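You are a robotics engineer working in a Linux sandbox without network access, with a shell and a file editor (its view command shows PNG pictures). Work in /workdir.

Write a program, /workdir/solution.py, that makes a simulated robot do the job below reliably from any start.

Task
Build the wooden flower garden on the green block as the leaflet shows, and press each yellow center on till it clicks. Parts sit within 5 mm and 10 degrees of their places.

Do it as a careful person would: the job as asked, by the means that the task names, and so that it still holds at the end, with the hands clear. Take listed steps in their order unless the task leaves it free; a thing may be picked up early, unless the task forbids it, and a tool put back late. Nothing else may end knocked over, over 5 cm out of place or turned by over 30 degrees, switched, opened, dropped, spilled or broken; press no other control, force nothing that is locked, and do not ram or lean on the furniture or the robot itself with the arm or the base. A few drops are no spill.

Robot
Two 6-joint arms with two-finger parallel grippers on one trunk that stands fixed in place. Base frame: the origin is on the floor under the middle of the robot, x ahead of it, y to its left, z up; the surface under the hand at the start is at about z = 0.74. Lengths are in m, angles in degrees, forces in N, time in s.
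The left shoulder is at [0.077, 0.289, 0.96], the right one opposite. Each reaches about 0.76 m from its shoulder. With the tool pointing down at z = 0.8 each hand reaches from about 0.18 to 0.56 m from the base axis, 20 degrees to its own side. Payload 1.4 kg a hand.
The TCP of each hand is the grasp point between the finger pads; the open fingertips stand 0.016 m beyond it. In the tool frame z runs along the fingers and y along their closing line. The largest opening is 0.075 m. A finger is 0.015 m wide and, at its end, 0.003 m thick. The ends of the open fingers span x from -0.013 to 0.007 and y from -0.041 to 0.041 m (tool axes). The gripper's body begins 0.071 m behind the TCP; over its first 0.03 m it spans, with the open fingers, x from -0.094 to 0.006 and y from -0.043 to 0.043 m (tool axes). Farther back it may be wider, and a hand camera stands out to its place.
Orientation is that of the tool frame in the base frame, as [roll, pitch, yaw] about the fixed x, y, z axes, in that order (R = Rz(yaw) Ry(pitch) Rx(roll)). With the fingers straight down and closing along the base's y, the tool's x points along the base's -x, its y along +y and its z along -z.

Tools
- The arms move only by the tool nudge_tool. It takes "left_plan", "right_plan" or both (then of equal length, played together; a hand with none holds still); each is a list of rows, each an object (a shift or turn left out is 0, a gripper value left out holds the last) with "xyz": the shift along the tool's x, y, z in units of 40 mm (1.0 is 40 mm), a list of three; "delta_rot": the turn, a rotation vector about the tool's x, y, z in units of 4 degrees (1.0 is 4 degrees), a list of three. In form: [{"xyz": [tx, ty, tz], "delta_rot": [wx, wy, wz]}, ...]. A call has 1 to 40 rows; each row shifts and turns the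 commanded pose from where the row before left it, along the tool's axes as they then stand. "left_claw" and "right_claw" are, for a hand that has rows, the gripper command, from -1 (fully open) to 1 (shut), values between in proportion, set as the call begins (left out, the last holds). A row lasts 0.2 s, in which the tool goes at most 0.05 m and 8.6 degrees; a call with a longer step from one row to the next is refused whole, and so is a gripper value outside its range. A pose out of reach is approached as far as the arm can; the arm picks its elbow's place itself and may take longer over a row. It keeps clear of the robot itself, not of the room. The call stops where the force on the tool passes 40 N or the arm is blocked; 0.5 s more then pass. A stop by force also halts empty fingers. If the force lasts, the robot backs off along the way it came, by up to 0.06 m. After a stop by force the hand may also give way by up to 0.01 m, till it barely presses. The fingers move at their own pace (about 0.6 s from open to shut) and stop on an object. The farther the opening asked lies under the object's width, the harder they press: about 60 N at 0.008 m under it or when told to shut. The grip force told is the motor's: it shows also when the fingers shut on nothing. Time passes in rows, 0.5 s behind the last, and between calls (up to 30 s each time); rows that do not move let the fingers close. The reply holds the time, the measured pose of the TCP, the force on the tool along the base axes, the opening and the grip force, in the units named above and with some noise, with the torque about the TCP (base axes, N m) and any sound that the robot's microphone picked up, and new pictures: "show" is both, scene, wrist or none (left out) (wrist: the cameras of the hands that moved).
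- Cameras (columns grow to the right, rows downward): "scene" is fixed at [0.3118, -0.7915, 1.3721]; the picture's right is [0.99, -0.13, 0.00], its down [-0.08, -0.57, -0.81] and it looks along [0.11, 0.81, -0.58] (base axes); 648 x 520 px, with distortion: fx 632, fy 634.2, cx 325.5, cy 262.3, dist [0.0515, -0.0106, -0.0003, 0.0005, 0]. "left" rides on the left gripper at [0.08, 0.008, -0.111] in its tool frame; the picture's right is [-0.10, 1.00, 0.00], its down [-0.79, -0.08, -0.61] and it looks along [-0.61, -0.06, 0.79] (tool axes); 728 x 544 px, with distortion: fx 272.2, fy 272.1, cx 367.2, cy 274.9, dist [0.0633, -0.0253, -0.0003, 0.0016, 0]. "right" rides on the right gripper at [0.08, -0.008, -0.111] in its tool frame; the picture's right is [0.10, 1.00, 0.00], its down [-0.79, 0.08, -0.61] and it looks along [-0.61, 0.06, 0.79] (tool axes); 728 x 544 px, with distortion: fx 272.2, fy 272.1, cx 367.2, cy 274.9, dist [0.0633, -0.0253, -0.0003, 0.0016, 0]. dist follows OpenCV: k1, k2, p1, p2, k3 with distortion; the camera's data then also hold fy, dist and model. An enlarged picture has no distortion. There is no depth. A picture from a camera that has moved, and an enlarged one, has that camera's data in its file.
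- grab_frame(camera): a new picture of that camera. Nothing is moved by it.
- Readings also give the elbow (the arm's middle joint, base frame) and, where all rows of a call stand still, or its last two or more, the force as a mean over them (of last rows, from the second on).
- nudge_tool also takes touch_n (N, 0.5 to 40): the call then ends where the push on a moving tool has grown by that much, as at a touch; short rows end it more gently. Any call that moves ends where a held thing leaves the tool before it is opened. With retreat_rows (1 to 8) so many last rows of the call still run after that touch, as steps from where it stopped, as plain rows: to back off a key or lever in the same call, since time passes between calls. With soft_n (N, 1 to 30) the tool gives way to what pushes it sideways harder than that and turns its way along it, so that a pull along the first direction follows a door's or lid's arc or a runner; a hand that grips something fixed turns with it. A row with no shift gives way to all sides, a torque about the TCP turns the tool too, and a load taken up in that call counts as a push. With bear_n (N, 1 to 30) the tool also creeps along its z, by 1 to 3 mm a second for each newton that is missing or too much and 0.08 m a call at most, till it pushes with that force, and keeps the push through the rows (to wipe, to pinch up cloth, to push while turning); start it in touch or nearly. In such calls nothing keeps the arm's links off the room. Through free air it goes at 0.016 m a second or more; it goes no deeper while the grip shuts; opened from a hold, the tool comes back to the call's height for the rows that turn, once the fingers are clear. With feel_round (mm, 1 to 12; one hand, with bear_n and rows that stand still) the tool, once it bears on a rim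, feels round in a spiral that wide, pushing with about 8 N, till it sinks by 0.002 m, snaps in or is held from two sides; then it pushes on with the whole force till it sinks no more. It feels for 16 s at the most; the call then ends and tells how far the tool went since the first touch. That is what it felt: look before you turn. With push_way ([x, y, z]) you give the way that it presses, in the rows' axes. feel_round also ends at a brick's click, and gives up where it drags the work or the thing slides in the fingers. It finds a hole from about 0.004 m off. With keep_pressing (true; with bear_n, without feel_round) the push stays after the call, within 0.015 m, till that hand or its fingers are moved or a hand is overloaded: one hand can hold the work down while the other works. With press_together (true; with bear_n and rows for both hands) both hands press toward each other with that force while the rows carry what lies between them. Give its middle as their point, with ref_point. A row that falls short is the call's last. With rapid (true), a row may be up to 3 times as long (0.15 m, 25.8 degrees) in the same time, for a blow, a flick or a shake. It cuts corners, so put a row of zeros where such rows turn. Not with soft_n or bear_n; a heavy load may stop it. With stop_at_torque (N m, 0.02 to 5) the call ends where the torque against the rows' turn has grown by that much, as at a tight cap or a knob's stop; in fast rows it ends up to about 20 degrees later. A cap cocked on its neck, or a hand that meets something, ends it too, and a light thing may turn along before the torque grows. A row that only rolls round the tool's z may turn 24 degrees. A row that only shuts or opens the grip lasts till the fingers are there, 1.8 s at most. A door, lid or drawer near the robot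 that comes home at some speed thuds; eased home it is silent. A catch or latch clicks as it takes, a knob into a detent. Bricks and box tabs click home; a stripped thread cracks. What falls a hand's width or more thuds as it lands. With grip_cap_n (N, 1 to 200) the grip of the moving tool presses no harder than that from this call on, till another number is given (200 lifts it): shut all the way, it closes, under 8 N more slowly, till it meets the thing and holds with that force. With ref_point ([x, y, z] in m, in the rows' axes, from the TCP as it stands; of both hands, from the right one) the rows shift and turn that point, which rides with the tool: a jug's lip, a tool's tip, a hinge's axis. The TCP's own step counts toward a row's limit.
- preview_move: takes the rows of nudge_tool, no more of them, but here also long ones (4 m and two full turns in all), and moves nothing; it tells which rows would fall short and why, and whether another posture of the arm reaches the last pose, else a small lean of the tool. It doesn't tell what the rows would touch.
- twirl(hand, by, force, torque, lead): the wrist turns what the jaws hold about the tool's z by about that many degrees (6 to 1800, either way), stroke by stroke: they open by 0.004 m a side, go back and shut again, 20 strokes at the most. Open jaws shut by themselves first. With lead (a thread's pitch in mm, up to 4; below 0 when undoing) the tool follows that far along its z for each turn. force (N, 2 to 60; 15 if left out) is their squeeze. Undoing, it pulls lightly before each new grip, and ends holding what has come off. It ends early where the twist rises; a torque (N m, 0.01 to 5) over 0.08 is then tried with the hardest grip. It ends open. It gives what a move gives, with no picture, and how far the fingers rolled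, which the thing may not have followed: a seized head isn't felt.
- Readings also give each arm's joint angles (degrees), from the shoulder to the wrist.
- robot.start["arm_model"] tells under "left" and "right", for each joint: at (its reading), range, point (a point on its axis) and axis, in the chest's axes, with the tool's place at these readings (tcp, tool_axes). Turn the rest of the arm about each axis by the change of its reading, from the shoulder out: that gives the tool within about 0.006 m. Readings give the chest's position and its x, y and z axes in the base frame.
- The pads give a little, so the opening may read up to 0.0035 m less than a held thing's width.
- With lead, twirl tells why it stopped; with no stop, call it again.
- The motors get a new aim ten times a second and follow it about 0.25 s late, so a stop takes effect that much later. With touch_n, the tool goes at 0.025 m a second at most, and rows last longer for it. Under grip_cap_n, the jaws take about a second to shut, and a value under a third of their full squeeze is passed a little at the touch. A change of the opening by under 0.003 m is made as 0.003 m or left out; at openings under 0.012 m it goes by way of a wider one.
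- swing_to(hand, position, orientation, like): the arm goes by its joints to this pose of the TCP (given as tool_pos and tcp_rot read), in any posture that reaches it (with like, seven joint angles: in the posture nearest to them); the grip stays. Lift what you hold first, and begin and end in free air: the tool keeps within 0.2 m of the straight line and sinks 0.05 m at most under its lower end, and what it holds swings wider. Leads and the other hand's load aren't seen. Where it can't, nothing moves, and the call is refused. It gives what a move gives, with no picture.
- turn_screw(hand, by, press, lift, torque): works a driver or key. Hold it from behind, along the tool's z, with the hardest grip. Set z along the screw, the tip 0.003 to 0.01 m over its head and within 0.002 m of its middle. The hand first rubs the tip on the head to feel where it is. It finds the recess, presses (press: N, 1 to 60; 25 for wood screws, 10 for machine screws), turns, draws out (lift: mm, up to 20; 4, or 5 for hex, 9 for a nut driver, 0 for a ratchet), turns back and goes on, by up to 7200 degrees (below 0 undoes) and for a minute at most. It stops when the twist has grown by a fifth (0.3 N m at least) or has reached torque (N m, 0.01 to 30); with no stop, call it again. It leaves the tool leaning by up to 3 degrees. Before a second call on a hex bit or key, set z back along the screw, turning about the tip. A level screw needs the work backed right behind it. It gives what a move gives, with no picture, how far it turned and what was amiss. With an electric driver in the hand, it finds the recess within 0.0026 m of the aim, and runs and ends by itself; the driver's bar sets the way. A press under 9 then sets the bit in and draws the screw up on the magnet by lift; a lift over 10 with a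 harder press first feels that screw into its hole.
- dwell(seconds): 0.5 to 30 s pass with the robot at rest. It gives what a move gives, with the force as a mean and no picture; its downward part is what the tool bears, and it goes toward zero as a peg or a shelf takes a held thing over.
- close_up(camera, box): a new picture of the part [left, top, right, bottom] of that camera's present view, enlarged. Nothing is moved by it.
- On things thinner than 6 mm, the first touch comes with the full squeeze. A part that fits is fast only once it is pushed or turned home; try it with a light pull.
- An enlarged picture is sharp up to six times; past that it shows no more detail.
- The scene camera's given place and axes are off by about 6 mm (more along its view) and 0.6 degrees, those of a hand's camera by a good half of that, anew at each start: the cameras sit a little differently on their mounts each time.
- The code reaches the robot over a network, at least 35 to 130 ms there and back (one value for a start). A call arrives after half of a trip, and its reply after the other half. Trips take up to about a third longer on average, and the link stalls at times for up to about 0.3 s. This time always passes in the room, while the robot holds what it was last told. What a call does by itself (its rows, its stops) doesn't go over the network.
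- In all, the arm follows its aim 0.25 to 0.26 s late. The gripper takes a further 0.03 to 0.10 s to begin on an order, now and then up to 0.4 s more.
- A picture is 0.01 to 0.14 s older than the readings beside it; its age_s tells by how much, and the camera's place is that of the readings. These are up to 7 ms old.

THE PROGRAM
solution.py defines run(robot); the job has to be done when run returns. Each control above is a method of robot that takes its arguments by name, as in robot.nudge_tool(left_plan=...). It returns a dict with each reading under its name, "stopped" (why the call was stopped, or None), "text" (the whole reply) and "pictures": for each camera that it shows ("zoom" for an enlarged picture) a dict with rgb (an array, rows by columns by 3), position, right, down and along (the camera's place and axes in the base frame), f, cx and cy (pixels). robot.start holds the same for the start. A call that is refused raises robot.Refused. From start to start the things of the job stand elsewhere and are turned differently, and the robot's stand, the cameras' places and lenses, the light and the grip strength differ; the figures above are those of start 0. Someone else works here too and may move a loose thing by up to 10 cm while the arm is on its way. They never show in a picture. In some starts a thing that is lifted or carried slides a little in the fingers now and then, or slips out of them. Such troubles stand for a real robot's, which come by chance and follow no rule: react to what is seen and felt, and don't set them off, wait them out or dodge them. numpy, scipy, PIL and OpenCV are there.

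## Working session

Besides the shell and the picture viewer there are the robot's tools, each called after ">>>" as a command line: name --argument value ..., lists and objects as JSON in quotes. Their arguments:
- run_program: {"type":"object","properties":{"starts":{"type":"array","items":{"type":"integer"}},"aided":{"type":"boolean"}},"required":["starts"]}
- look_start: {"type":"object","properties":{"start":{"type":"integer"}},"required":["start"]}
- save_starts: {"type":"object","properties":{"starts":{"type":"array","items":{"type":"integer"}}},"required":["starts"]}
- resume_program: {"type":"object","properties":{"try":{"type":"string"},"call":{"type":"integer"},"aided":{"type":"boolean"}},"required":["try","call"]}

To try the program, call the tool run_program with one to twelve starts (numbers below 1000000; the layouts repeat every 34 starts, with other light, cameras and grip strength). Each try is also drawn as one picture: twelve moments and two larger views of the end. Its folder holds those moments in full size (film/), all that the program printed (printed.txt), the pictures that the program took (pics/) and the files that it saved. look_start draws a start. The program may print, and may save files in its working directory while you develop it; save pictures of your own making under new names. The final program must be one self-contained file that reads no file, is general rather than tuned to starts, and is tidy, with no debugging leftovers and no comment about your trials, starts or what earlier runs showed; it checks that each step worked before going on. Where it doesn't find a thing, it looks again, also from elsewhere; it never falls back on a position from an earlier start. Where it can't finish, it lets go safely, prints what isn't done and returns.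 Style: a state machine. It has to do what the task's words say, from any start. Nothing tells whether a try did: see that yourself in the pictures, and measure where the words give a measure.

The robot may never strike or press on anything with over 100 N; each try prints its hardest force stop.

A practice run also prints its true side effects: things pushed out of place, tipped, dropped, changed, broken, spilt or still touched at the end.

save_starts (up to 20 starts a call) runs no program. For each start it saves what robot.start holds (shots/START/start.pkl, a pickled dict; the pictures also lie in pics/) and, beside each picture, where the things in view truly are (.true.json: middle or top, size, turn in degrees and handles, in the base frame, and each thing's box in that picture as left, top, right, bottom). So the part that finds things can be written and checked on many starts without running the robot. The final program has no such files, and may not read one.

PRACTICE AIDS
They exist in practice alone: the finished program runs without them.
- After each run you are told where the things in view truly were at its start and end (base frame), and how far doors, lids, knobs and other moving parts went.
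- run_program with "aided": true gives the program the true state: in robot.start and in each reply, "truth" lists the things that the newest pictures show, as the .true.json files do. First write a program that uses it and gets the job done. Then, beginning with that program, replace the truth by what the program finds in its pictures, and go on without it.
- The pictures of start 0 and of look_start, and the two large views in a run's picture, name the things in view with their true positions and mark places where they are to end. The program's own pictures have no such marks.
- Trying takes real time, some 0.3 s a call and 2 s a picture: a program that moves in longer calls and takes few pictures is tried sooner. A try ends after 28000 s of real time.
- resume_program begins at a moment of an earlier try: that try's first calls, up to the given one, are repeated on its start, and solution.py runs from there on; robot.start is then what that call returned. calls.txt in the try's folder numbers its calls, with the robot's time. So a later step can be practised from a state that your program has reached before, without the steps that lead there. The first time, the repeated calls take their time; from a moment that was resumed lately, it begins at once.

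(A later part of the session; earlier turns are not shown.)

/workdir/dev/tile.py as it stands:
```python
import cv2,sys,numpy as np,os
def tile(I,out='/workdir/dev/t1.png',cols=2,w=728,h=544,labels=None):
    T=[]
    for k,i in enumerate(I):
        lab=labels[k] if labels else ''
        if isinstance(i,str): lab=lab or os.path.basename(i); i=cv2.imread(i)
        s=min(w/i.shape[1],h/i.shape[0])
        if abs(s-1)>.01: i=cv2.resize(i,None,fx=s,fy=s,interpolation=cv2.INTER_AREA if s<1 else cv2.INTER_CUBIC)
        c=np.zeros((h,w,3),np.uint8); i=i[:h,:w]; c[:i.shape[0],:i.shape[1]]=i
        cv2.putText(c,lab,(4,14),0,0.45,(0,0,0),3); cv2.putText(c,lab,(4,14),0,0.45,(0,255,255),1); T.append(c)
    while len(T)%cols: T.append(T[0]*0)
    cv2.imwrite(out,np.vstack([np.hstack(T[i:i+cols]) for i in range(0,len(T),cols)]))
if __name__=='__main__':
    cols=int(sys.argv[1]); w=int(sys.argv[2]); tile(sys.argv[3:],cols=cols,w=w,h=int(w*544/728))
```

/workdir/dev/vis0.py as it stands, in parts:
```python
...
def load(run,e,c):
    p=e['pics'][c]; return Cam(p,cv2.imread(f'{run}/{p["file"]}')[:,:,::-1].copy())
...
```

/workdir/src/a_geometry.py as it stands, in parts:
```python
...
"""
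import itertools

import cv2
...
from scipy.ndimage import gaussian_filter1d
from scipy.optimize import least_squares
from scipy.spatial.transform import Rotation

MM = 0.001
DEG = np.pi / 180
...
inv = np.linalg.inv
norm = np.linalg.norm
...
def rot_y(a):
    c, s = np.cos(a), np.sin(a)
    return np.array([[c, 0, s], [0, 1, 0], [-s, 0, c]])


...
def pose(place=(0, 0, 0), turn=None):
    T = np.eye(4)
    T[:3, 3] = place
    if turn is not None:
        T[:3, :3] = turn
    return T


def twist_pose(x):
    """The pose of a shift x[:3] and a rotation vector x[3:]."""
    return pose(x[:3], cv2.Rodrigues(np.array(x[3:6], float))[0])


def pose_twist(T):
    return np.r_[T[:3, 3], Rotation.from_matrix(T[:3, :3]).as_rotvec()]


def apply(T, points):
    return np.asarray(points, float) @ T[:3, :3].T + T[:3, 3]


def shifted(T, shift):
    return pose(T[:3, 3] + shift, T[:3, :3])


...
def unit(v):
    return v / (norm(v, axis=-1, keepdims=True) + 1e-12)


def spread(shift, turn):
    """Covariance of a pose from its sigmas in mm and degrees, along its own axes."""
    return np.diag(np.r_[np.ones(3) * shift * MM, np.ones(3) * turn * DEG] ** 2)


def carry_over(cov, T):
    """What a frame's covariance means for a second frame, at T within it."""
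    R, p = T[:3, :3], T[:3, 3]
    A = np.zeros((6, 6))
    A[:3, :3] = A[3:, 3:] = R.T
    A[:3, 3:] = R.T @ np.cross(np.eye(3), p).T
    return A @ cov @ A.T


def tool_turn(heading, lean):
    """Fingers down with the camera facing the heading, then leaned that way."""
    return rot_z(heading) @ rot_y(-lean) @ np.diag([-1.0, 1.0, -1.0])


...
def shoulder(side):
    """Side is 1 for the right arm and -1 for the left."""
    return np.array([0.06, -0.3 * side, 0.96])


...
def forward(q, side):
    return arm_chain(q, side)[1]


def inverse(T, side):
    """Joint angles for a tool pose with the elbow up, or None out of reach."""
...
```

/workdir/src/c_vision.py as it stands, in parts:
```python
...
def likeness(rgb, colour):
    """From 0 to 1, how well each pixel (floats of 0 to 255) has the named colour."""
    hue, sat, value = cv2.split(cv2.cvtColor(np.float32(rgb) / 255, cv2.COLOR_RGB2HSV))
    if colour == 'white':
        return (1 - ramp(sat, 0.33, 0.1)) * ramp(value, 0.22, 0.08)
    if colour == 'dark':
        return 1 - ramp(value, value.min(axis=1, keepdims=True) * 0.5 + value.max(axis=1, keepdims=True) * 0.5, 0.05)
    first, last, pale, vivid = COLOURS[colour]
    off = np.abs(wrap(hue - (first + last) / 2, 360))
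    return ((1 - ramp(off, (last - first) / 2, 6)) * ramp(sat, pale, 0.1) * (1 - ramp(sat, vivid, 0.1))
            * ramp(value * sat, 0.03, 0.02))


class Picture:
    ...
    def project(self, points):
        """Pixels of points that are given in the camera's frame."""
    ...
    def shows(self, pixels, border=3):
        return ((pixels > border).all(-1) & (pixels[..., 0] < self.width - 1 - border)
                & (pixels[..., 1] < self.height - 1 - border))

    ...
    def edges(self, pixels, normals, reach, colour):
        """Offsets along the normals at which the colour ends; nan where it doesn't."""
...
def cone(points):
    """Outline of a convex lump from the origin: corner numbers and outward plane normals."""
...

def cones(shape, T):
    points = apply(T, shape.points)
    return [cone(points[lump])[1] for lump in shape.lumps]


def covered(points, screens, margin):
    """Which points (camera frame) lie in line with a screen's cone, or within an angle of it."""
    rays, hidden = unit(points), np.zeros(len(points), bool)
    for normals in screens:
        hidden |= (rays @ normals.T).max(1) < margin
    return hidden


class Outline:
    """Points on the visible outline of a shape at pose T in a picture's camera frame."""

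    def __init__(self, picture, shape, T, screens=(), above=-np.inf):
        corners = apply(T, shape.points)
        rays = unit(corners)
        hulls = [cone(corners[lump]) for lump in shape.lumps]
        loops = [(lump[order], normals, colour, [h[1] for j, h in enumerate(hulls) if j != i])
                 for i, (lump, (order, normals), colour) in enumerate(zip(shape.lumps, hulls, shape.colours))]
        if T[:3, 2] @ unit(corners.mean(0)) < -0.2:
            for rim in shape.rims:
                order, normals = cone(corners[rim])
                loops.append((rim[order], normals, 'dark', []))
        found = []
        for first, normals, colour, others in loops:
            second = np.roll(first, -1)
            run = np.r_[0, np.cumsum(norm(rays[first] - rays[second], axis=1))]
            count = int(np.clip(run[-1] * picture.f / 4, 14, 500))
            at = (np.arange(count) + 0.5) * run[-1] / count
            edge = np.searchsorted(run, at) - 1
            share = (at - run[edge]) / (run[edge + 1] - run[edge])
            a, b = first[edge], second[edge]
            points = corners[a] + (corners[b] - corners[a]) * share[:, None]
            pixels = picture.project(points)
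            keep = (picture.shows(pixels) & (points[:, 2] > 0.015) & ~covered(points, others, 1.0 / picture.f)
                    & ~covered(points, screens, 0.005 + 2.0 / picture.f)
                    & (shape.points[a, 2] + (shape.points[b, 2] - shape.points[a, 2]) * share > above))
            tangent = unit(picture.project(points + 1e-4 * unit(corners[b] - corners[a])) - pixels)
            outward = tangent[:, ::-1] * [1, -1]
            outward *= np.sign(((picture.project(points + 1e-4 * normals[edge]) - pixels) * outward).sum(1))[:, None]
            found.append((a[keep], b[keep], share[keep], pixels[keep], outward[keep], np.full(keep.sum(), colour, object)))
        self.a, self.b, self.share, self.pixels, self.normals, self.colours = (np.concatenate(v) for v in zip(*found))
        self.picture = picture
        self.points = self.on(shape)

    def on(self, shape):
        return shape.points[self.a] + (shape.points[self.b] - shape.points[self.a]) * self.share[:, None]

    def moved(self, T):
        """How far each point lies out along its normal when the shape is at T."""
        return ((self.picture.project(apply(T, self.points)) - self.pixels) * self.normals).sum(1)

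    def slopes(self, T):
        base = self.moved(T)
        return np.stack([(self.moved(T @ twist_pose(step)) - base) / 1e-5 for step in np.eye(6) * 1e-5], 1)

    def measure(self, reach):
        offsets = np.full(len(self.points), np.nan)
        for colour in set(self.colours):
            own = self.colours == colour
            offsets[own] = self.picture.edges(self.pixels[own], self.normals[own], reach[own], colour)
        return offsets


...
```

View /workdir/dev/t1.png

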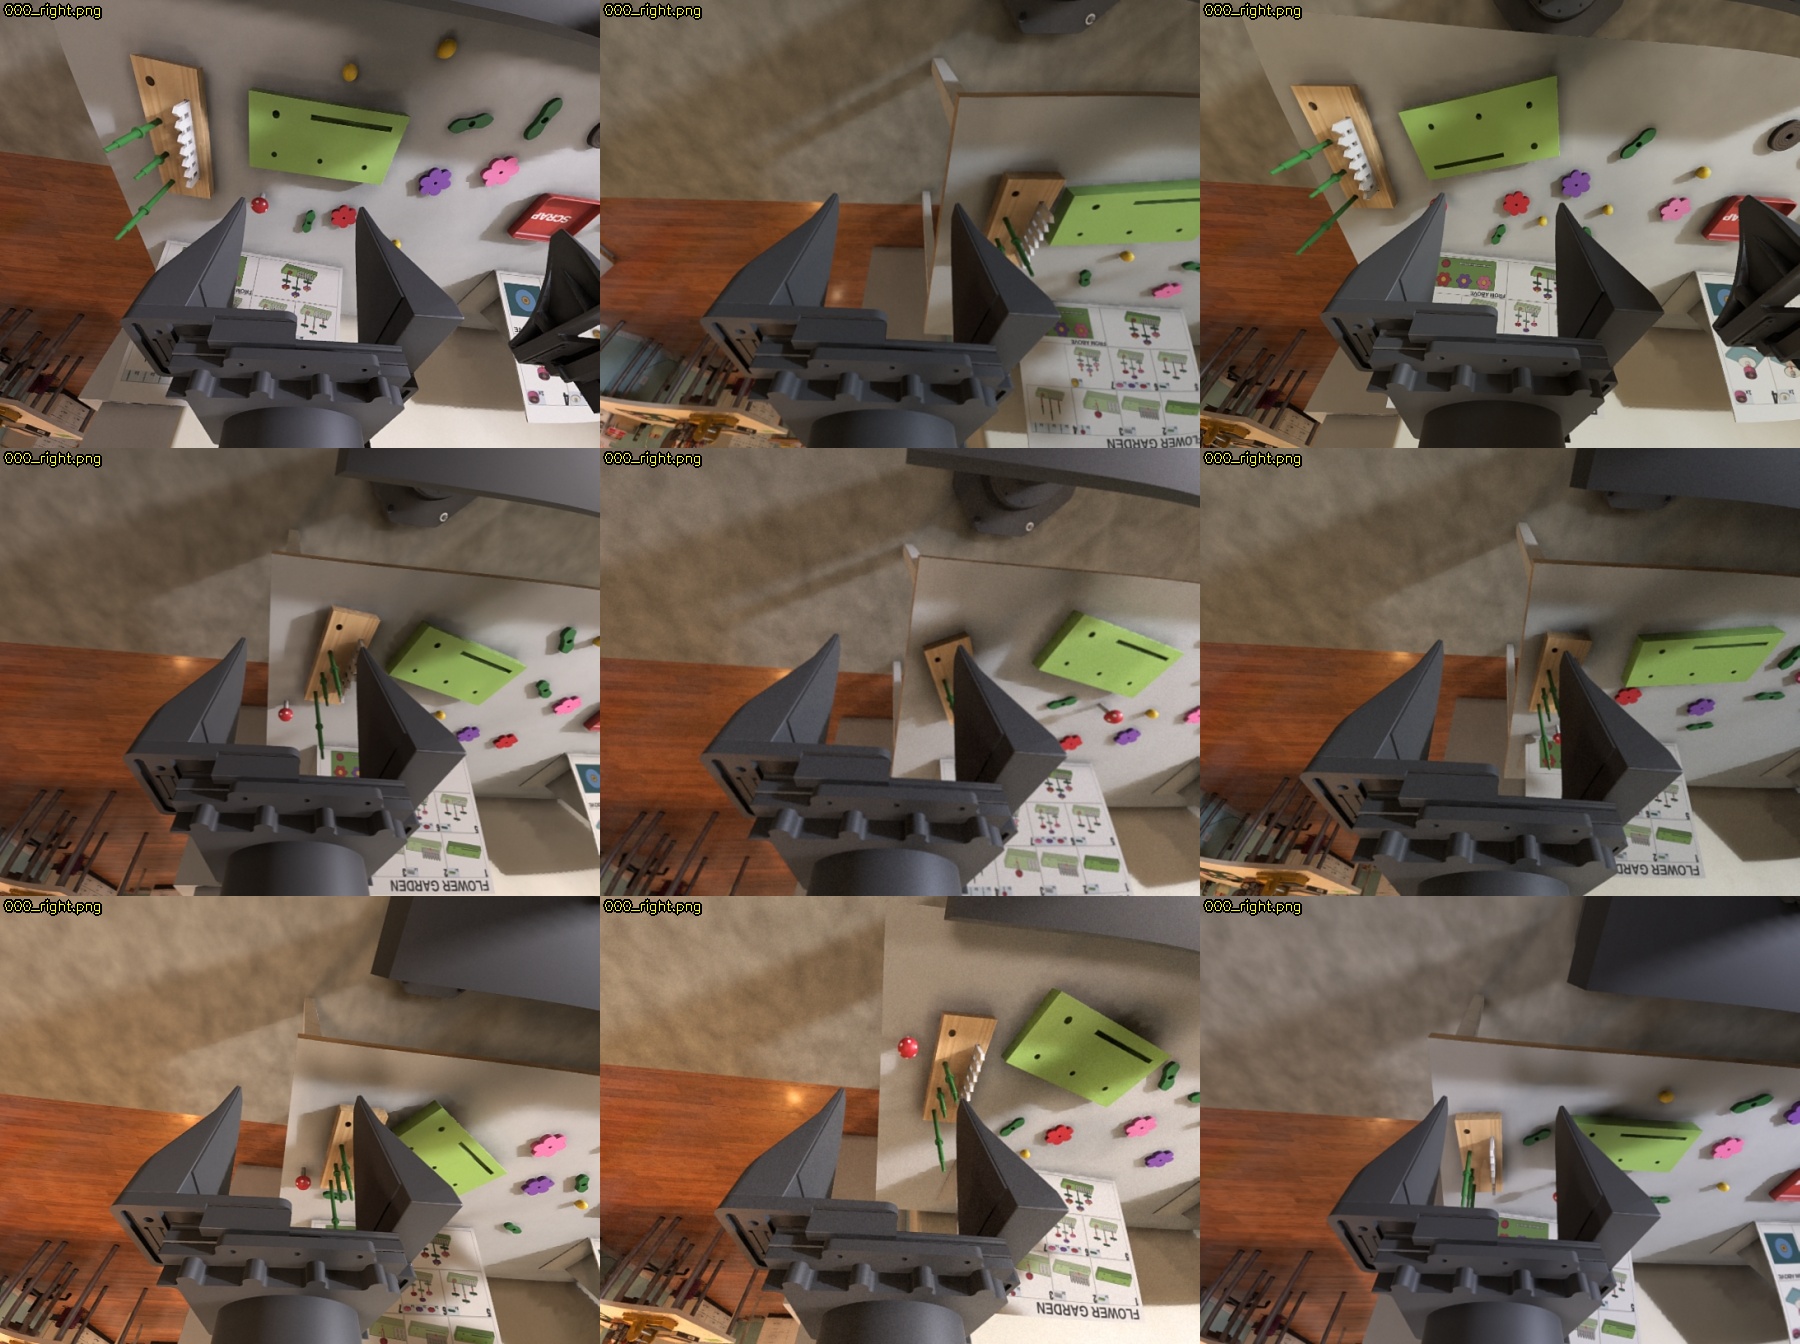

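```bash
cd /workdir
python3 - <<'E'
s=open('src/a_geometry.py').read()
s=s.replace("from scipy.optimize import least_squares\n","from scipy.spatial import ConvexHull\n")
a=s.index('def carry_over'); b=s.index('def tool_turn')
s=s[:a]+'''def carry(T):
    """The matrix that takes a frame's twist over to a second frame, at T within it."""
    R, p = T[:3, :3], T[:3, 3]
    A = np.zeros((6, 6))
    A[:3, :3] = A[3:, 3:] = R.T
    A[:3, 3:] = R.T @ np.cross(np.eye(3), p).T
    return A


def between(A, B, share):
    """The pose that share of the straight way from A to B."""
    return A @ twist_pose(pose_twist(inv(A) @ B) * share)


'''+s[b:]
open('src/a_geometry.py','w').write(s)
E
cat > src/b_shapes.py <<'E'

# --------------------------------------------------------------------------
# Shapes of the parts and of the hand, as unions of convex lumps (given in mm)
# --------------------------------------------------------------------------

class Shape:
    """Lumps with a colour each, and the rims of holes in the upper face."""

    def __init__(self, colours, lumps, rims=()):
        pieces = [np.asarray(piece, float) * MM for piece in (*lumps, *rims)]
        self.points = np.vstack(pieces)
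        numbers = np.split(np.arange(len(self.points)), np.cumsum([len(piece) for piece in pieces])[:-1])
        self.lumps, self.rims = numbers[:len(lumps)], numbers[len(lumps):]
        self.colours = [colours] * len(lumps) if isinstance(colours, str) else colours
        self.hulls = [ConvexHull(piece) for piece in pieces[:len(lumps)]]
        faces = [np.unique(hull.equations.round(6), axis=0) for hull in self.hulls]
        self.faces, self.firsts = np.vstack(faces), np.cumsum([0] + [len(f) for f in faces[:-1]])
        self.middle = (self.points.min(0) + self.points.max(0)) / 2
        self.radius = norm(self.points - self.middle, axis=1).max()

    @functools.cached_property
    def cloud(self):
        """Points spread over the surface."""
        triangles = np.vstack([hull.points[hull.simplices] for hull in self.hulls])
        shares = np.array([(i, j, 40 - i - j) for i in range(41) for j in range(41 - i)]) / 40
        points = np.vstack([self.points, (shares @ triangles).reshape(-1, 3)])
        cell = 9 * MM if self.radius > 0.1 else 5 * MM
        return points[np.unique(np.floor(points / cell), axis=0, return_index=True)[1]]

    def gap(self, points):
        """About how far the nearest of the points is from the shape; negative inside."""
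        points = points[norm(points - self.middle, axis=1) < self.radius + 0.04]
        if not len(points):
            return 0.04
        return np.maximum.reduceat(self.faces[:, :3] @ points.T + self.faces[:, 3:], self.firsts).min()

    def hides(self, eye, points, margin):
        """Which points an eye cannot see for this shape, grown by a margin."""
        rays = points - eye
        hidden = norm(np.cross(unit(rays), self.middle - eye), axis=1) < self.radius + margin
        if hidden.any():
            rate = self.faces[:, :3] @ rays[hidden].T + 1e-12
            reach = (margin - self.faces[:, 3] - self.faces[:, :3] @ eye)[:, None] / rate
            enter = np.maximum.reduceat(np.where(rate < 0, reach, 0), self.firsts)
            leave = np.minimum.reduceat(np.where(rate > 0, reach, 1), self.firsts)
            hidden[hidden] = (enter < np.minimum(leave, 1)).any(0)
        return hidden


def turned(profile, at=(0, 0), sides=32):
    """A solid of revolution from (radius, height) pairs."""
    a = np.arange(sides) * 2 * np.pi / sides
    return np.vstack([np.c_[at[0] + r * np.cos(a), at[1] + r * np.sin(a), np.full(sides, z)] for r, z in profile])


def dome(radius, base, rise):
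    return [(radius * np.cos(a), base + rise * np.sin(a)) for a in np.linspace(0, 85 * DEG, 7)]


def prism(corners, low, high):
    return np.array([(x, y, z) for z in (low, high) for x, y in corners], float)


def box(xs, ys, zs):
    return np.array(list(itertools.product(xs, ys, zs)), float)


def stem_shape(height):
    return Shape('green', [turned([(2.5, height - 18), (2.5, height - 1.1), (1.4, height)], sides=20),
                           turned([(3.2, 0), (4, 0.8), (4, height - 18.8), (3.2, height - 18)], sides=20),
                           turned([(7, height - 64), (7, height - 60)], sides=24)])


def blossom_shape(colour):
    petals = [turned([(9.5, 0), (9.5, 9)], (18 * np.cos(a), 18 * np.sin(a)), 24) for a in np.arange(6) * 60 * DEG]
    return Shape(colour, petals + [turned([(18.5, 0), (18.5, 9)], sides=12)], [turned([(2.85, 9)], sides=16)])


def leaf_shape():
    edge = [(29.9, 0), (27.4, 4.1), (22.9, 7.9), (17, 9.9), (10.9, 8.9), (6, 7.35)]
    lobes = [prism([(side * x, flank * y) for x, y in edge for flank in (1, -1)], 0.1, 8.9) for side in (1, -1)]
    waist = prism([(i * x, j * y) for x, y in ((6, 7.35), (0, 7.9)) for i in (1, -1) for j in (1, -1)], 0.1, 8.9)
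    return Shape('green', lobes + [waist], [turned([(4.56, 8.9)], sides=16)])


def fence_shape():
    picket = ((-6, 24), (6, 24), (6, 52), (0, 60), (-6, 52))
    pickets = [[(18 * k + x, y, z) for y in (-3, 3) for x, z in picket] for k in range(-3, 4)]
    return Shape('white', pickets + [box((-60, 60), (-3, 3), zs) for zs in ((0, 24), (39, 46))])


# Cuts across a finger: z, x from and to, and its inner and outer face.
FINGER_CUTS = ((16, -4.7, 5.8, 0.2, 2.9), (14.7, -5.9, 6.8, 0.3, 3.1), (-12.5, -32.9, 7.5, 1.5, 6.2),
               (-28, -45.3, 7.4, 2.2, 12.8), (-53.8, -90.4, 7.4, 3.4, 24.9), (-62, -90.4, 7.4, 3.8, 24.9))


@functools.lru_cache(maxsize=None)
def finger_shape(opening, whole):
    """The fingers at an opening in mm, alone or with the whole hand and its camera."""
    def lump(cuts, side):
        return [(x, side * (opening / 2 + y), z) for z, *sizes in cuts for x in sizes[:2] for y in sizes[2:]]

    pieces = (FINGER_CUTS[:3], FINGER_CUTS[2:4], FINGER_CUTS[3:])
    lumps = [lump(cuts, side) for side in (1, -1) for cuts in pieces]
    if whole:
        wide = max(opening / 2 + 25, 43)
        lumps += [box((-94, 8), (-wide, wide), (-72, -56)), box((-94, 6), (-43, 43), (-101, -72)),
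                  box((-100, -12), (-30, 30), (-200, -101)), box((-12, 100), (-14, 14), (-135, -118)),
                  box((82, 112), (-24, 24), (-140, -104))]
    return Shape('dark', lumps)


STEM_HOLES = {'short': (-75, 28), 'long': (0, 28), 'middling': (75, 28)}
STEM_HEIGHTS = {'short': 103, 'long': 168, 'middling': 133}
TOADSTOOL_HOLE, FENCE_SLOT = (76, -31), (-35, -35)
HOLDER_PLACES = {'fence': (0, -22), 'long': (-75, 22), 'short': (-25, 22), 'middling': (25, 22)}

LAWN = Shape('lawn', [box((-115, 115), (-55, 55), (-26, 0))],
             [turned([(4.25, 0)], hole, 16) for hole in STEM_HOLES.values()]
             + [turned([(5.2, 0)], TOADSTOOL_HOLE, 16), box((-60.6, 60.6), (-3.36, 3.36), (0,)) + [*FENCE_SLOT, 0]])
HOLDER = Shape('wood', [box((-100, 100), (-40, 40), (-24, 0))])
CENTER = Shape('shiny yellow', [turned([(9.2, 0), (9.5, 0.3)] + dome(9.5, 8.5, 8.7), sides=24)])
TOADSTOOL = Shape(['white', 'red'], [turned([(4, 0), (4.9, 1), (4.9, 34)], sides=20),
                                     turned([(15, 34.2)] + dome(16, 36, 16.5), sides=24)])
E
python3 - <<'E'
s=open('/workdir/src/a_geometry.py').read()
s=s.replace("import itertools\n","import functools\nimport itertools\n")
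open('/workdir/src/a_geometry.py','w').write(s)
s=open('/workdir/src/c_vision.py').read()
a=s.index('def cones('); b=s.index('class Outline')
s=s[:a]+'''def covered(points, hulls, margin):
    """Which points (camera frame) lie in line with one of the cones, or within an angle of it."""
    rays, hidden = unit(points), np.zeros(len(points), bool)
    for normals in hulls:
        hidden |= (rays @ normals.T).max(1) < margin
    return hidden


'''+s[b:]
a=s.index('class Outline')
s=s[:a]+'''class Outline:
    """Points on the outline of a shape at pose T in a picture's camera frame, where no screen hides it."""

    def __init__(self, picture, shape, T, screens=()):
        corners = apply(T, shape.points)
        rays = unit(corners)
        hulls = [cone(corners[lump]) for lump in shape.lumps]
        loops = [(lump[order], normals, colour, [h[1] for j, h in enumerate(hulls) if j != i])
                 for i, (lump, (order, normals), colour) in enumerate(zip(shape.lumps, hulls, shape.colours))]
        if T[:3, 2] @ unit(corners.mean(0)) < -0.2:
            for rim in shape.rims:
                order, normals = cone(corners[rim])
                loops.append((rim[order], normals, 'hole', []))
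        found = []
        for first, normals, colour, others in loops:
            ends = corners[first], corners[np.roll(first, -1)]
            run = np.r_[0, np.cumsum(norm(rays[first] - rays[np.roll(first, -1)], axis=1))]
            count = int(np.clip(run[-1] * picture.f / 4, 14, 500))
            at = (np.arange(count) + 0.5) * run[-1] / count
            edge = np.searchsorted(run, at) - 1
            way = (ends[1] - ends[0])[edge]
            points = ends[0][edge] + way * ((at - run[edge]) / np.diff(run)[edge])[:, None]
            keep = ~covered(points, others, 1.0 / picture.f) & (points[:, 2] > 0.015)
            found.append((points[keep], way[keep], normals[edge][keep], np.full(keep.sum(), colour, object)))
        points, way, normals, colours = (np.concatenate(column) for column in zip(*found))
        pixels = picture.project(points)
        keep = picture.shows(pixels)
        for screen, place in screens:
            back = inv(place)
            keep[keep] = ~screen.hides(back[:3, 3], apply(back, points[keep]), 0.7 * MM + 0.3 / picture.f)
        points, way, normals, self.pixels, self.colours = (v[keep] for v in (points, way, normals, pixels, colours))
        across = unit(picture.project(points + 1e-4 * unit(way)) - self.pixels)[:, ::-1] * [1, -1]
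        outward = picture.project(points + 1e-4 * normals) - self.pixels
        self.normals = across * np.sign((outward * across).sum(1))[:, None]
        self.picture, self.points, self.T = picture, apply(inv(T), points), T

    def slopes(self):
        """How fast each point moves along its normal with each part of the shape's twist."""
        moved = [self.picture.project(apply(self.T @ twist_pose(step), self.points)) for step in np.eye(6) * 1e-5]
        return ((np.array(moved) - self.pixels) * self.normals).sum(2).T / 1e-5

    def measure(self, reach):
        offsets = np.full(len(self.points), np.nan)
        for colour in set(self.colours):
            own = self.colours == colour
            offsets[own] = self.picture.edges(self.pixels[own], self.normals[own], reach[own], colour)
        return offsets


class Fit:
    """The pose T of a shape in the camera's frame that best explains a picture.

    It starts from a guess and its covariance.  Afterwards `support` is the share
    of the expected outline that was found where it should be.
    """

    def __init__(self, picture, shape, guess, cov, screens=(), start=None):
        self.T = guess if start is None else start
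        self.cov, self.support, self.count, self.expected = cov, 0.0, 0, 0
        self.guess, self.trust, self.grain = guess, inv(cov), 0.2 + picture.f / 4000
        for loose in (2.2, 1.3, 0.7, 0.35, 0.15, 0.05, 0.0, 0.0):
            self.outline = Outline(picture, shape, self.T, screens)
            self.expected = len(self.outline.points)
            if self.expected < 6:
                self.support, self.count = 0.0, 0
                return
            slopes = self.outline.slopes()
            doubt = np.minimum(np.sqrt(np.einsum('ij,jk,ik->i', slopes, cov, slopes)), 30) * loose
            self.offsets = self.outline.measure(doubt + 1.5 + 4 * self.grain)
            self.improve(slopes, doubt)

    def improve(self, slopes, doubt):
        """Robust least squares for the pose and for a slight swelling of the outline."""
        rim = self.outline.colours == 'hole'
        rows = np.c_[slopes, np.where(rim, 0, 0.5 * self.grain)]
        grains = np.where(rim, 2.0, 1.0) * self.grain
        widths = np.maximum(grains * 1.5, doubt * 0.25)
        seen = np.isfinite(self.offsets)
        offsets = np.where(seen, self.offsets, 0)
        prior = np.eye(7)
        prior[:6, :6] = self.trust
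        pull = prior @ np.r_[pose_twist(inv(self.T) @ self.guess), 0]
        step = np.zeros(7)
        for slack in (4, 2, 1.3, 1, 1):
            miss = (offsets - rows @ step) / (widths * slack)
            weight = seen / (2 + len(seen) / 60) / np.maximum(grains, widths / 2) ** 2 / (1 + miss ** 2) ** 1.5
            knowledge = rows.T @ (rows * weight[:, None]) + prior
            step = np.linalg.solve(knowledge, rows.T @ (weight * offsets) + pull)
        good = seen & (np.abs(offsets - rows @ step) < 3 * grains)
        self.T = self.T @ twist_pose(step)
        self.cov = inv(knowledge)[:6, :6]
        self.count, self.support = int(good.sum()), float(good.mean())
'''
s=s.replace("if colour == 'dark':","if colour in ('dark', 'hole'):")
open('/workdir/src/c_vision.py','w').write(s)
E
cat > dev/devlib.py <<'E'
import sys,pickle,json,glob,os,time; sys.path.insert(0,'/workdir/dev')
_src=''.join(open(f).read() for f in sorted(glob.glob('/workdir/src/*.py')))
open('/tmp/SRC.py','w').write(_src)
exec(compile(_src,'/tmp/SRC.py','exec'),globals())
from tile import tile
from scipy.optimize import least_squares
np.set_printoptions(precision=2,suppress=True,linewidth=170,sign=' ',floatmode='fixed')
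def pic(run,e,c=None):
    p=dict(e['pics'][c] if c else next(iter(e['pics'].values()))); p['rgb']=cv2.imread(f'{run}/{p["file"]}')[:,:,::-1]; return Picture(p)
def vec(T): x=pose_twist(T); return np.r_[x[:3]/MM,x[3:]/DEG]
def sig(c): s=np.sqrt(np.diag(c)); return np.r_[s[:3]/MM,s[3:]/DEG]
def rp(e,h='right'): return pose(e[h+'_tool_pos'],Rotation.from_euler('xyz',e[h+'_tcp_rot'],degrees=True).as_matrix())
def draw(P,items=(),fits=(),scale=1,crop=None):
    im=np.uint8(P.rgb[:,:,::-1]).copy()
    if scale!=1: im=cv2.resize(im,None,fx=scale,fy=scale,interpolation=cv2.INTER_CUBIC)
    S=lambda p:tuple(np.int32(np.round(((np.asarray(p)+.5)*scale-.5)*16)).tolist())
    for sh,T in items:
        for p in Outline(P,sh,T).pixels: cv2.circle(im,S(p),6,(255,255,0),-1,16,4)
    for f in fits:
        if f.expected<6: continue
        o=f.outline
        for p,n,d in zip(o.pixels,o.normals,f.offsets):
            if np.isfinite(d): cv2.line(im,S(p),S(p+n*d*5),(0,0,255) if abs(d)>3*f.grain else (255,255,0),1,16,4)
            else: cv2.circle(im,S(p),14,(255,0,255),-1,16,4)
    if crop is not None: l,t,r,b=[max(0,int(v*scale)) for v in crop]; im=im[t:b,l:r]
    return im
E
python3 - <<'E'
import sys; sys.path.insert(0,'/workdir/dev')
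import time; t=time.time()
from devlib import *
print(time.time()-t)
L=pickle.load(open('runs/006_start2/log.pkl','rb'))
e=L[9]; print({k:v for k,v in e.items() if k not in('pics','truth','cmd','text')}); print(e['text'][:900]); print(e['pics']['right'])
for st in (0,1,2):
  S0=pickle.load(open(f'shots/{st}/start.pkl','rb'))
  for h in('right','left'): print(vec(inv(rp(S0,h))@Picture(S0['pictures'][h]).told))
for s in (LAWN,HOLDER,CENTER,TOADSTOOL,fence_shape(),stem_shape(168),blossom_shape('red'),leaf_shape()):
    t=time.time(); print(len(s.cloud),len(s.faces),time.time()-t)
E
tail -c 1200 runs/006_start2/calls.txt; cat runs/006_start2/pics/*0_right.json | head -50 | tr -d ' \n'
```

```text
0.4107954502105713
{'stopped': None, 'time': 4.2, 'left_tool_pos': [0.2761, 0.4003, 0.9989], 'left_tcp_rot': [179.5, -0.5, -159.9], 'left_ft_force': [-1.1, 0.0, -0.5], 'left_moment': [0.02, 0.0, -0.01], 'left_opening': 0.075, 'left_finger_force': 0.1, 'left_joint angles': [-23.8, 2.7, 0.0, 97.7, 80.1, 90.6, -3.7], 'left_elbow': [0.0891, 0.313, 1.2241], 'right_tool_pos': [0.3863, -0.1192, 0.8441], 'right_tcp_rot': [179.6, -0.1, 179.8], 'right_ft_force': [-3.4, -1.6, 0.5], 'right_moment': [-0.01, 0.07, 0.0], 'right_opening': 0.075, 'right_finger_force': 0.1, 'right_joint angles': [25.9, 36.2, 0.0, 88.3, 55.6, 89.6, 26.1], 'right_elbow': [0.218, -0.2231, 1.173], "right joints allow a turn about the tool's z of": [90.0, -150.0], 'chest position': [-0.0, -0.0, 0.96], 'chest axes': [[1.0, 0.0, 0.0], [0.0, 1.0, 0.0], [0.0, 0.0, 1.0]], 'tag': 'a', 'hand': 'right', 'kw': {'show': 'both'}, 'wall': 1798531215.5470598}
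time: 4.2
left_tool_pos: [0.2761, 0.4003, 0.9989]
left_tcp_rot: [179.5, -0.5, -159.9]
left_ft_force: [-1.1, 0.0, -0.5]
left_moment: [0.02, 0.0, -0.01]
left_opening: 0.075
left_finger_force: 0.1
left_joint angles: [-23.8, 2.7, 0.0, 97.7, 80.1, 90.6, -3.7]
left_elbow: [0.0891, 0.313, 1.2241]
right_tool_pos: [0.3863, -0.1192, 0.8441]
right_tcp_rot: [179.6, -0.1, 179.8]
right_ft_force: [-3.4, -1.6, 0.5]
right_moment: [-0.01, 0.07, 0.0]
right_opening: 0.075
right_finger_force: 0.1
right_joint angles: [25.9, 36.2, 0.0, 88.3, 55.6, 89.6, 26.1]
right_elbow: [0.218, -0.2231, 1.173]
right joints allow a turn about the tool's z of: [90.0, -150.0]
chest position: [-0.0, -0.0, 0.96]
chest axes: [[1.0, 0.0, 0.0], [0.0, 1.0, 0.0], [0.0, 0.0, 1.0]]
{'position': array([ 0.31, -0.13,  0.95]), 'right': array([-0.09,  1.00,  0.01]), 'down': array([ 0.79,  0.07,  0.61]), 'along': array([ 0.61,  0.06, -0.79]), 'f': 272.2, 'cx': 367.2, 'cy': 274.9, 'fy': 272.1, 'dist': array([ 0.06, -0.03, -0.00,  0.00,  0.00]), 'model': 'radial', 'age_s': 0.022, 'file': 'i009_right.png'}
[  80.45   -8.91 -110.72  -30.53  -27.72   81.12]
[  82.29    7.51 -110.70  -28.45  -31.32   91.81]
[  81.12   -7.97 -110.76  -30.70  -27.73   81.04]
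[  80.98    9.08 -110.54  -28.59  -31.33   91.72]
[  79.50   -7.93 -110.77  -30.59  -27.72   81.06]
[  80.76    6.14 -110.69  -28.41  -31.29   91.73]
880 6 0.00452423095703125
608 6 0.00424504280090332
56 194 0.15134143829345703
180 212 0.20096898078918457
592 61 0.059190988540649414
152 130 0.14175009727478027
200 170 0.2357184886932373
96 34 0.032550811767578125
1 0.1 s close_up
2 0.2 s close_up
3 0.3 s close_up
4 0.3 s close_up
5 0.4 s close_up
6 0.5 s close_up
7 0.6 s close_up
8 0.7 s close_up
9 2.7 s nudge_tool
10 4.2 s nudge_tool
11 4.3 s close_up
12 4.4 s close_up
13 4.5 s close_up
14 4.6 s close_up
15 4.7 s close_up
16 4.8 s close_up
17 4.9 s close_up
18 7.3 s nudge_tool
19 7.4 s close_up
20 7.5 s close_up
21 7.6 s close_up
22 7.7 s close_up
23 7.8 s close_up
24 9.3 s nudge_tool
25 9.5 s close_up
26 13.3 s nudge_tool
27 13.3 s close_up
28 13.4 s close_up
29 14.8 s nudge_tool
30 14.9 s close_up
{"position":[0.2106,-0.174,1.1011],"right":[-0.0982,0.9951,0.0087],"down":[0.7868,0.0723,0.613],"along":[0.6093,0.067,-0.7901],"f":272.2,"cx":367.2,"cy":274.9,"fy":272.1,"dist":[0.0633,-0.0253,-0.0003,0.0016,0],"model":"radial","age_s":0.033}{"position":[0.3065,-0.1276,0.9548],"right":[-0.0938,0.9956,0.006],"down":[0.7892,0.0707,0.6099],"along":[0.6068,0.062,-0.7925],"f":272.2,"cx":367.2,"cy":274.9,"fy":272.1,"dist":[0.0633,-0.0253,-0.0003,0.0016,0],"model":"radial","age_s":0.022}
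```

```bash
cd /workdir; python3 - <<'E'
import sys; sys.path.insert(0,'/workdir/dev')
from devlib import *
for run in('runs/005_start2','runs/006_start2'):
  L=pickle.load(open(run+'/log.pkl','rb'))
  for e in L:
    if 'right' in e['pics'] and 'right_tool_pos' in e:
        T=rp(e); q=np.radians(np.delete(e['right_joint angles'],2)); C=pic(run,e,'right').told
        print(e['tag'],vec(inv(T)@C),vec(inv(forward(q,1))@C)[:3],(inverse(T,1)-q)/DEG,e['right_opening'])
out=[]
for st in range(34):
  S0=pickle.load(open(f'shots/{st}/start.pkl','rb'))
  r=[]
  for h,sd in(('right',1),('left',-1)):
    q=np.radians(np.delete(S0[h+'_joint angles'],2)); C=Picture(S0['pictures'][h]).told
    r+=[*vec(inv(rp(S0,h))@C),*vec(inv(forward(q,sd))@C)[:3]]
  out.append(r)
out=np.array(out); print(out.mean(0)); print(out.std(0))
E
```

```text
first [  79.53   -7.96 -110.84  -30.53  -27.75   81.11] [  79.52   -7.97 -110.91] [-0.00 -0.03  0.01 -0.02 -0.01 -0.00] 0.075
pose [  79.59   -8.15 -110.56  -30.53  -27.70   81.09] [  79.73   -7.97 -110.60] [ 0.03  0.03 -0.01  0.05 -0.02  0.02] 0.075
pose [  79.65   -8.21 -110.59  -30.55  -27.63   81.09] [  79.58   -8.09 -110.92] [ 0.03 -0.04 -0.05  0.02  0.04  0.01] 0.075
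pose [  79.90   -8.55 -110.93  -30.51  -27.69   81.07] [  79.91   -8.70 -110.70] [-0.06  0.04  0.01 -0.02 -0.01  0.05] 0.075
pose [  80.56   -8.96 -110.49  -30.65  -27.66   81.07] [  80.54   -8.65 -110.25] [ 0.03 -0.01  0.09 -0.04  0.01  0.04] 0.075
pose [  79.72   -7.60 -110.47  -30.56  -27.79   81.02] [  79.80   -7.54 -110.84] [ 0.01 -0.03 -0.02 -0.01 -0.06  0.00] 0.075
pose [  79.59   -8.26 -110.47  -30.53  -27.66   81.12] [  80.04   -8.00 -110.12] [ 0.07  0.06  0.05 -0.08  0.06  0.04] 0.075
pose [  79.51   -8.07 -110.47  -30.58  -27.69   81.07] [  79.49   -7.73 -110.70] [ 0.05 -0.02 -0.05  0.02  0.01  0.04] 0.075
pose [  79.74   -8.24 -110.89  -30.54  -27.72   81.13] [  79.82   -8.00 -110.79] [ 0.05  0.01 -0.01 -0.01  0.03  0.03] 0.075
pose [  79.19   -8.52 -111.06  -30.51  -27.64   81.10] [  79.43   -8.03 -110.79] [ 0.07 -0.12  0.22 -0.20  0.06  0.07] 0.075
pose [  80.14   -8.54 -110.47  -30.60  -27.73   81.11] [  80.12   -8.36 -110.56] [ 0.02  0.08 -0.11  0.12 -0.03  0.02] 0.075
pose [  79.65   -8.11 -110.58  -30.54  -27.71   81.12] [  79.68   -8.34 -110.75] [-0.01 -0.01 -0.03  0.04 -0.03 -0.11] 0.075
pose [  79.77   -8.24 -110.52  -30.56  -27.75   81.08] [  79.75   -7.95 -110.48] [ 0.03  0.05 -0.04  0.01 -0.07  0.03] 0.075
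shut [  79.45   -8.14 -110.86  -30.49  -27.75   81.11] [  79.51   -8.36 -110.64] [-0.03 -0.01  0.08 -0.07 -0.03 -0.03] 0.0
a [  79.96   -7.91 -110.62  -30.44  -27.70   81.10] [  79.55   -8.16 -110.86] [-0.06 -0.08 -0.01 -0.09 -0.00 -0.06] 0.075
b [  80.23   -8.63 -110.86  -30.54  -27.68   81.12] [  80.12   -8.70 -110.88] [-0.00  0.00 -0.02 -0.02  0.03 -0.00] 0.075
c [  80.65   -8.62 -110.60  -30.59  -27.65   81.16] [  80.89   -8.58 -110.77] [-0.03 -0.09  0.06 -0.05 -0.03 -0.03] 0.075
d [  79.55   -7.92 -110.78  -30.53  -27.65   81.08] [  79.34   -7.95 -110.81] [-0.02 -0.00 -0.03 -0.00  0.03  0.01] 0.075
e [  79.40   -8.17 -110.10  -30.56  -27.68   81.07] [  79.62   -7.79 -110.40] [ 0.06 -0.04  0.01 -0.01  0.02  0.06] 0.075
[  80.46   -7.96 -110.66  -30.57  -27.73   81.07   80.57   -8.03 -110.68   80.68    7.92 -110.70  -28.43  -31.36   91.76   80.61    7.89 -110.70]
[ 0.60  0.63  0.14  0.06  0.06  0.05  0.60  0.65  0.14  1.26  1.17  0.26  0.06  0.06  0.06  1.26  1.21  0.24]
```

```bash
cd /workdir; cat > src/d_belief.py <<'E'

# --------------------------------------------------------------------------
# What the program believes: one Kalman filter over arms, cameras and things
# --------------------------------------------------------------------------

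class Belief:
    def __init__(self):
        self.frames, self.cov = [], np.zeros((0, 0))

    def admit(self, frame, size):
        self.frames.append(frame)
        self.cov = np.pad(self.cov, (0, size))
        return slice(len(self.cov) - size, len(self.cov))

    def relation(self, camera, body):
        """The body's pose in the camera's frame, its covariance, and the gain of a sight of it."""
        T = inv(camera.world()) @ body.world()
        levers = body.levers() - carry(T) @ camera.levers()
        cov = levers @ self.cov @ levers.T + spread(0.1, 0.08)
        return T, cov, self.cov @ levers.T @ inv(cov)

    def learn(self, camera, body, fit):
        T, cov, gain = self.relation(camera, body)
        step = gain @ pose_twist(inv(T) @ fit.T)
        self.cov -= gain @ (cov - fit.cov) @ gain.T
        self.cov = (self.cov + self.cov.T) / 2
        for frame in self.frames:
            frame.correct(step[frame.slot])


class Frame:
    """An uncertain pose within a parent frame, or within the base frame."""

    def __init__(self, belief, size=6):
        self.belief, self.slot = belief, belief.admit(self, size)
        self.parent, self.local = None, np.eye(4)

    def put(self, parent, local, cov):
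        """Forget what was known and start again from this pose."""
        self.parent, self.local = parent, local
        self.belief.cov[self.slot, :] = self.belief.cov[:, self.slot] = 0
        self.doubt(cov)

    def doubt(self, cov):
        self.belief.cov[self.slot, self.slot] += cov

    def world(self):
        return self.parent.world() @ self.local if self.parent else self.local

    def levers(self):
        """How this frame's twist depends on all that the filter estimates."""
        levers = carry(self.local) @ self.parent.levers() if self.parent else np.zeros((6, len(self.belief.cov)))
        levers[:, self.slot] += np.eye(6)
        return levers

    def correct(self, step):
        self.local = self.local @ twist_pose(step)
E
cat > src/e_arm.py <<'E'

# --------------------------------------------------------------------------
# An arm: moving it in spite of soft joints, and knowing where it truly is
# --------------------------------------------------------------------------

FULL_OPENING = 0.075
JOINT_PLAY = np.array([0.25, 0.85, 0.65, 0.55, 0.5, 0.45]) * DEG


class Arm(Frame):
    """The tool's frame.  What the filter estimates are the errors of the joint readings."""

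    def __init__(self, robot, belief, name):
        super().__init__(belief, 6)
        self.robot, self.name, self.side = robot, name, 1 if name == 'right' else -1
        self.errors = np.zeros(6)
        self.read(robot.start)
        self.aim = self.told
        self.trail = np.array([-JOINT_PLAY, JOINT_PLAY])

    def read(self, reply):
        name = self.name
        turn = Rotation.from_euler('xyz', reply[name + '_tcp_rot'], degrees=True).as_matrix()
        self.told = pose(reply[name + '_tool_pos'], turn)
        self.q = inverse(self.told, self.side)
        if self.q is None:
            self.q = np.delete(reply[name + '_joint angles'], 2) * DEG
        self.opening, self.squeeze = reply[name + '_opening'], reply[name + '_finger_force']
        self.force = np.array(reply[name + '_ft_force'])
        self.reply = reply

    def send(self, aims, still=0, **options):
        """Take the commanded pose through the aims, one row each."""
        rows = []
        for aim in aims:
            step = pose_twist(inv(self.aim) @ aim)
            rows.append({'xyz': (step[:3] / 0.04).tolist(), 'delta_rot': (step[3:] / (4 * DEG)).tolist()})
            self.aim = aim
        rows += [{}] * still
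        for first in range(0, len(rows), 40):
            self.read(self.robot.nudge_tool(**{self.name + '_plan': rows[first:first + 40]}, **options))
            if self.reply['stopped']:
                self.aim = self.told
                return False
        return True

    def follow(self, path, stride=0.04, **options):
        """Go through joint postures.  Each command leads by what friction makes its joint trail."""
        here, command = self.q, inverse(self.aim, self.side)
        command = here if command is None else command
        aims, last = [], self.aim
        for goal in path:
            moving, forth = np.abs(goal - here) > 0.03 * DEG, (goal > here).astype(int)
            lead = np.where(moving, self.trail[forth, range(6)], command - here)
            for target, length in ((here + lead, 0.04), (goal + lead, stride)):
                step = pose_twist(inv(last) @ forward(target, self.side))
                far = max(norm(step[:3]) / length, norm(step[3:]) / (length * 3.3), norm(target - command) / 0.2)
                shares = np.linspace(0, 1, int(far * 1.05) + 2)[1:] if far > 0.002 else []
                aims += [forward(command + (target - command) * share, self.side) for share in shares]
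                command, last = target, aims[-1] if aims else last
            travel, here = np.abs(goal - here), goal
        return self.send(aims, **options) if aims else True
E
cat > dev/xlib.py <<'E'
import sys,pickle,time,os
LOG=[]
class Spy:
    """dev wrapper: logs all calls (pictures as files)"""
    def __init__(s,robot): s.r=robot; s.start=robot.start; s.Refused=robot.Refused; s.tag=''; s.note('start',{},robot.start)
    def note(s,name,k,r):
        e={a:b for a,b in r.items() if a!='pictures'}
        e['pics']={c:dict(p) for c,p in r.get('pictures',{}).items()}
        for c,p in e['pics'].items():
            p['file']=f'i{len(LOG):03d}_{c}.png'; cv2.imwrite(p['file'],p.pop('rgb')[:,:,::-1],[16,1])
        e.update(call=name,kw=k,tag=s.tag,extra={}); LOG.append(e)
    def dump(s): pickle.dump(LOG,open('log.pkl','wb'))
    def __getattr__(s,name):
        def f(**k):
            r=getattr(s.r,name)(**k); s.note(name,k,r); return r
        return f
def truth(reply):
    T={}
    for t in reply.get('truth',[]): T.setdefault(t['name'],[]).append(t)
    return T
np.set_printoptions(precision=2,suppress=True,linewidth=170,sign=' ',floatmode='fixed')
def vec(T): x=pose_twist(T); return np.r_[x[:3]/MM,x[3:]/DEG]
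def sig(c): s=np.sqrt(np.abs(np.diag(c))); return np.r_[s[:3]/MM,s[3:]/DEG]
E
cat > dev/e3.py <<'E'
def run(robot):
    R=Spy(robot)
    try: exp(R)
    finally: R.dump()
def exp(R):
    B=Belief(); A={h:Arm(R,B,h) for h in('right','left')}
    rng=np.random.default_rng(1)
    lawn=truth(R.start)['lawn block'][0]; c=np.array(lawn['centre']); yaw=lawn['yaw']*DEG
    def go(a,q,tag,**k):
        R.tag=tag; q0=a.q; ok=a.follow(q if isinstance(q,list) else [q],**k)
        LOG[-1]['extra'].update(hand=a.name,goal=q[-1] if isinstance(q,list) else q,q0=q0,q=a.q,aim=a.aim)
        return ok
    def up(a,q):
        T=forward(q,a.side); 
        for z in(.99,.96,.93,.9):
            u=inverse(shifted(T,[0,0,max(0,z-T[2,3])]),a.side)
            if u is not None and (u>JOINT_LOW).all() and (u<JOINT_HIGH).all(): return u
        return q
    park={h:inverse(pose([.24,-.36*a.side,1.05],tool_turn(0,10*DEG)),a.side) for h,a in A.items()}
    go(A['left'],park['left'],'park')
    for h,n in(('right',26),('left',12)):
        a=A[h]; k=0
        while k<n:
            p=c+[rng.uniform(-.08,.12),rng.uniform(0,.25) if h=='right' else rng.uniform(.02,.3),rng.uniform(.05,.22)]
            d=p-shoulder(a.side); hd=np.arctan2(d[1],d[0])+rng.uniform(-80,80)*DEG
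            T=pose(p,tool_turn(hd,rng.uniform(-10,35)*DEG)); q=inverse(T,a.side)
            if q is None or (q<JOINT_LOW+.1).any() or (q>JOINT_HIGH-.1).any() or q[2]<.6 or p[0]>.48: continue
            cam=T@pose([.08,0,-.11],rot_y(-37.7*DEG)); v=unit(apply(inv(cam),c))
            if v[2]<.72 or v[0]<-.25 or cam[2,3]<.86: continue
            k+=1
            go(a,[up(a,a.q),up(a,q),q],'big',still=1,show='wrist')
            if k%2==0:
                for j,s in enumerate((4,1.5,.7)):
                    g=inverse(shifted(a.told,unit(rng.normal(size=3))*s*MM),a.side)
                    go(a,g,'small',still=1,**({'show':'wrist'} if j==0 else {}))
                go(a,inverse(shifted(a.told,[0,0,-.012]),a.side),'down',stride=.004,still=1)
        if h=='right':
            p=c+[0,0,.06]; d=p-shoulder(1); T=pose(p,tool_turn(np.arctan2(d[1],d[0]),0)); q=inverse(T,1)
            go(a,[up(a,a.q),up(a,q),q],'over',still=3,show='wrist',right_claw=1)
            for dz,n2 in((-.015,1),(-.003,8),(-.008,7)):
                for _ in range(n2):
                    R.tag='press'; ok=a.send([shifted(a.aim,[0,0,dz/2]),shifted(a.aim,[0,0,dz])],still=2,**({'show':'wrist'}))
                    LOG[-1]['extra'].update(hand=h,q=a.q,aim=a.aim)
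                    if not ok: break
                if not ok: break
            T2=shifted(a.told,[0,0,.01]); T2[:3,:3]=T[:3,:3]
            R.tag='lift'; a.send([between(a.aim,T2,s) for s in(.2,.4,.6,.8,1)],still=1,show='wrist')
            go(a,[up(a,a.q),park['right']],'park',right_claw=-1)
    go(a,[up(a,a.q),park['left']],'park')
E
cat > dev/mk.sh <<'E'
#!/bin/sh
cd /workdir; cat src/*.py dev/xlib.py "$@" > solution.py
E
chmod +x dev/mk.sh; dev/mk.sh dev/e3.py; python3 -c "import solution"
```

```text
(no output)
```

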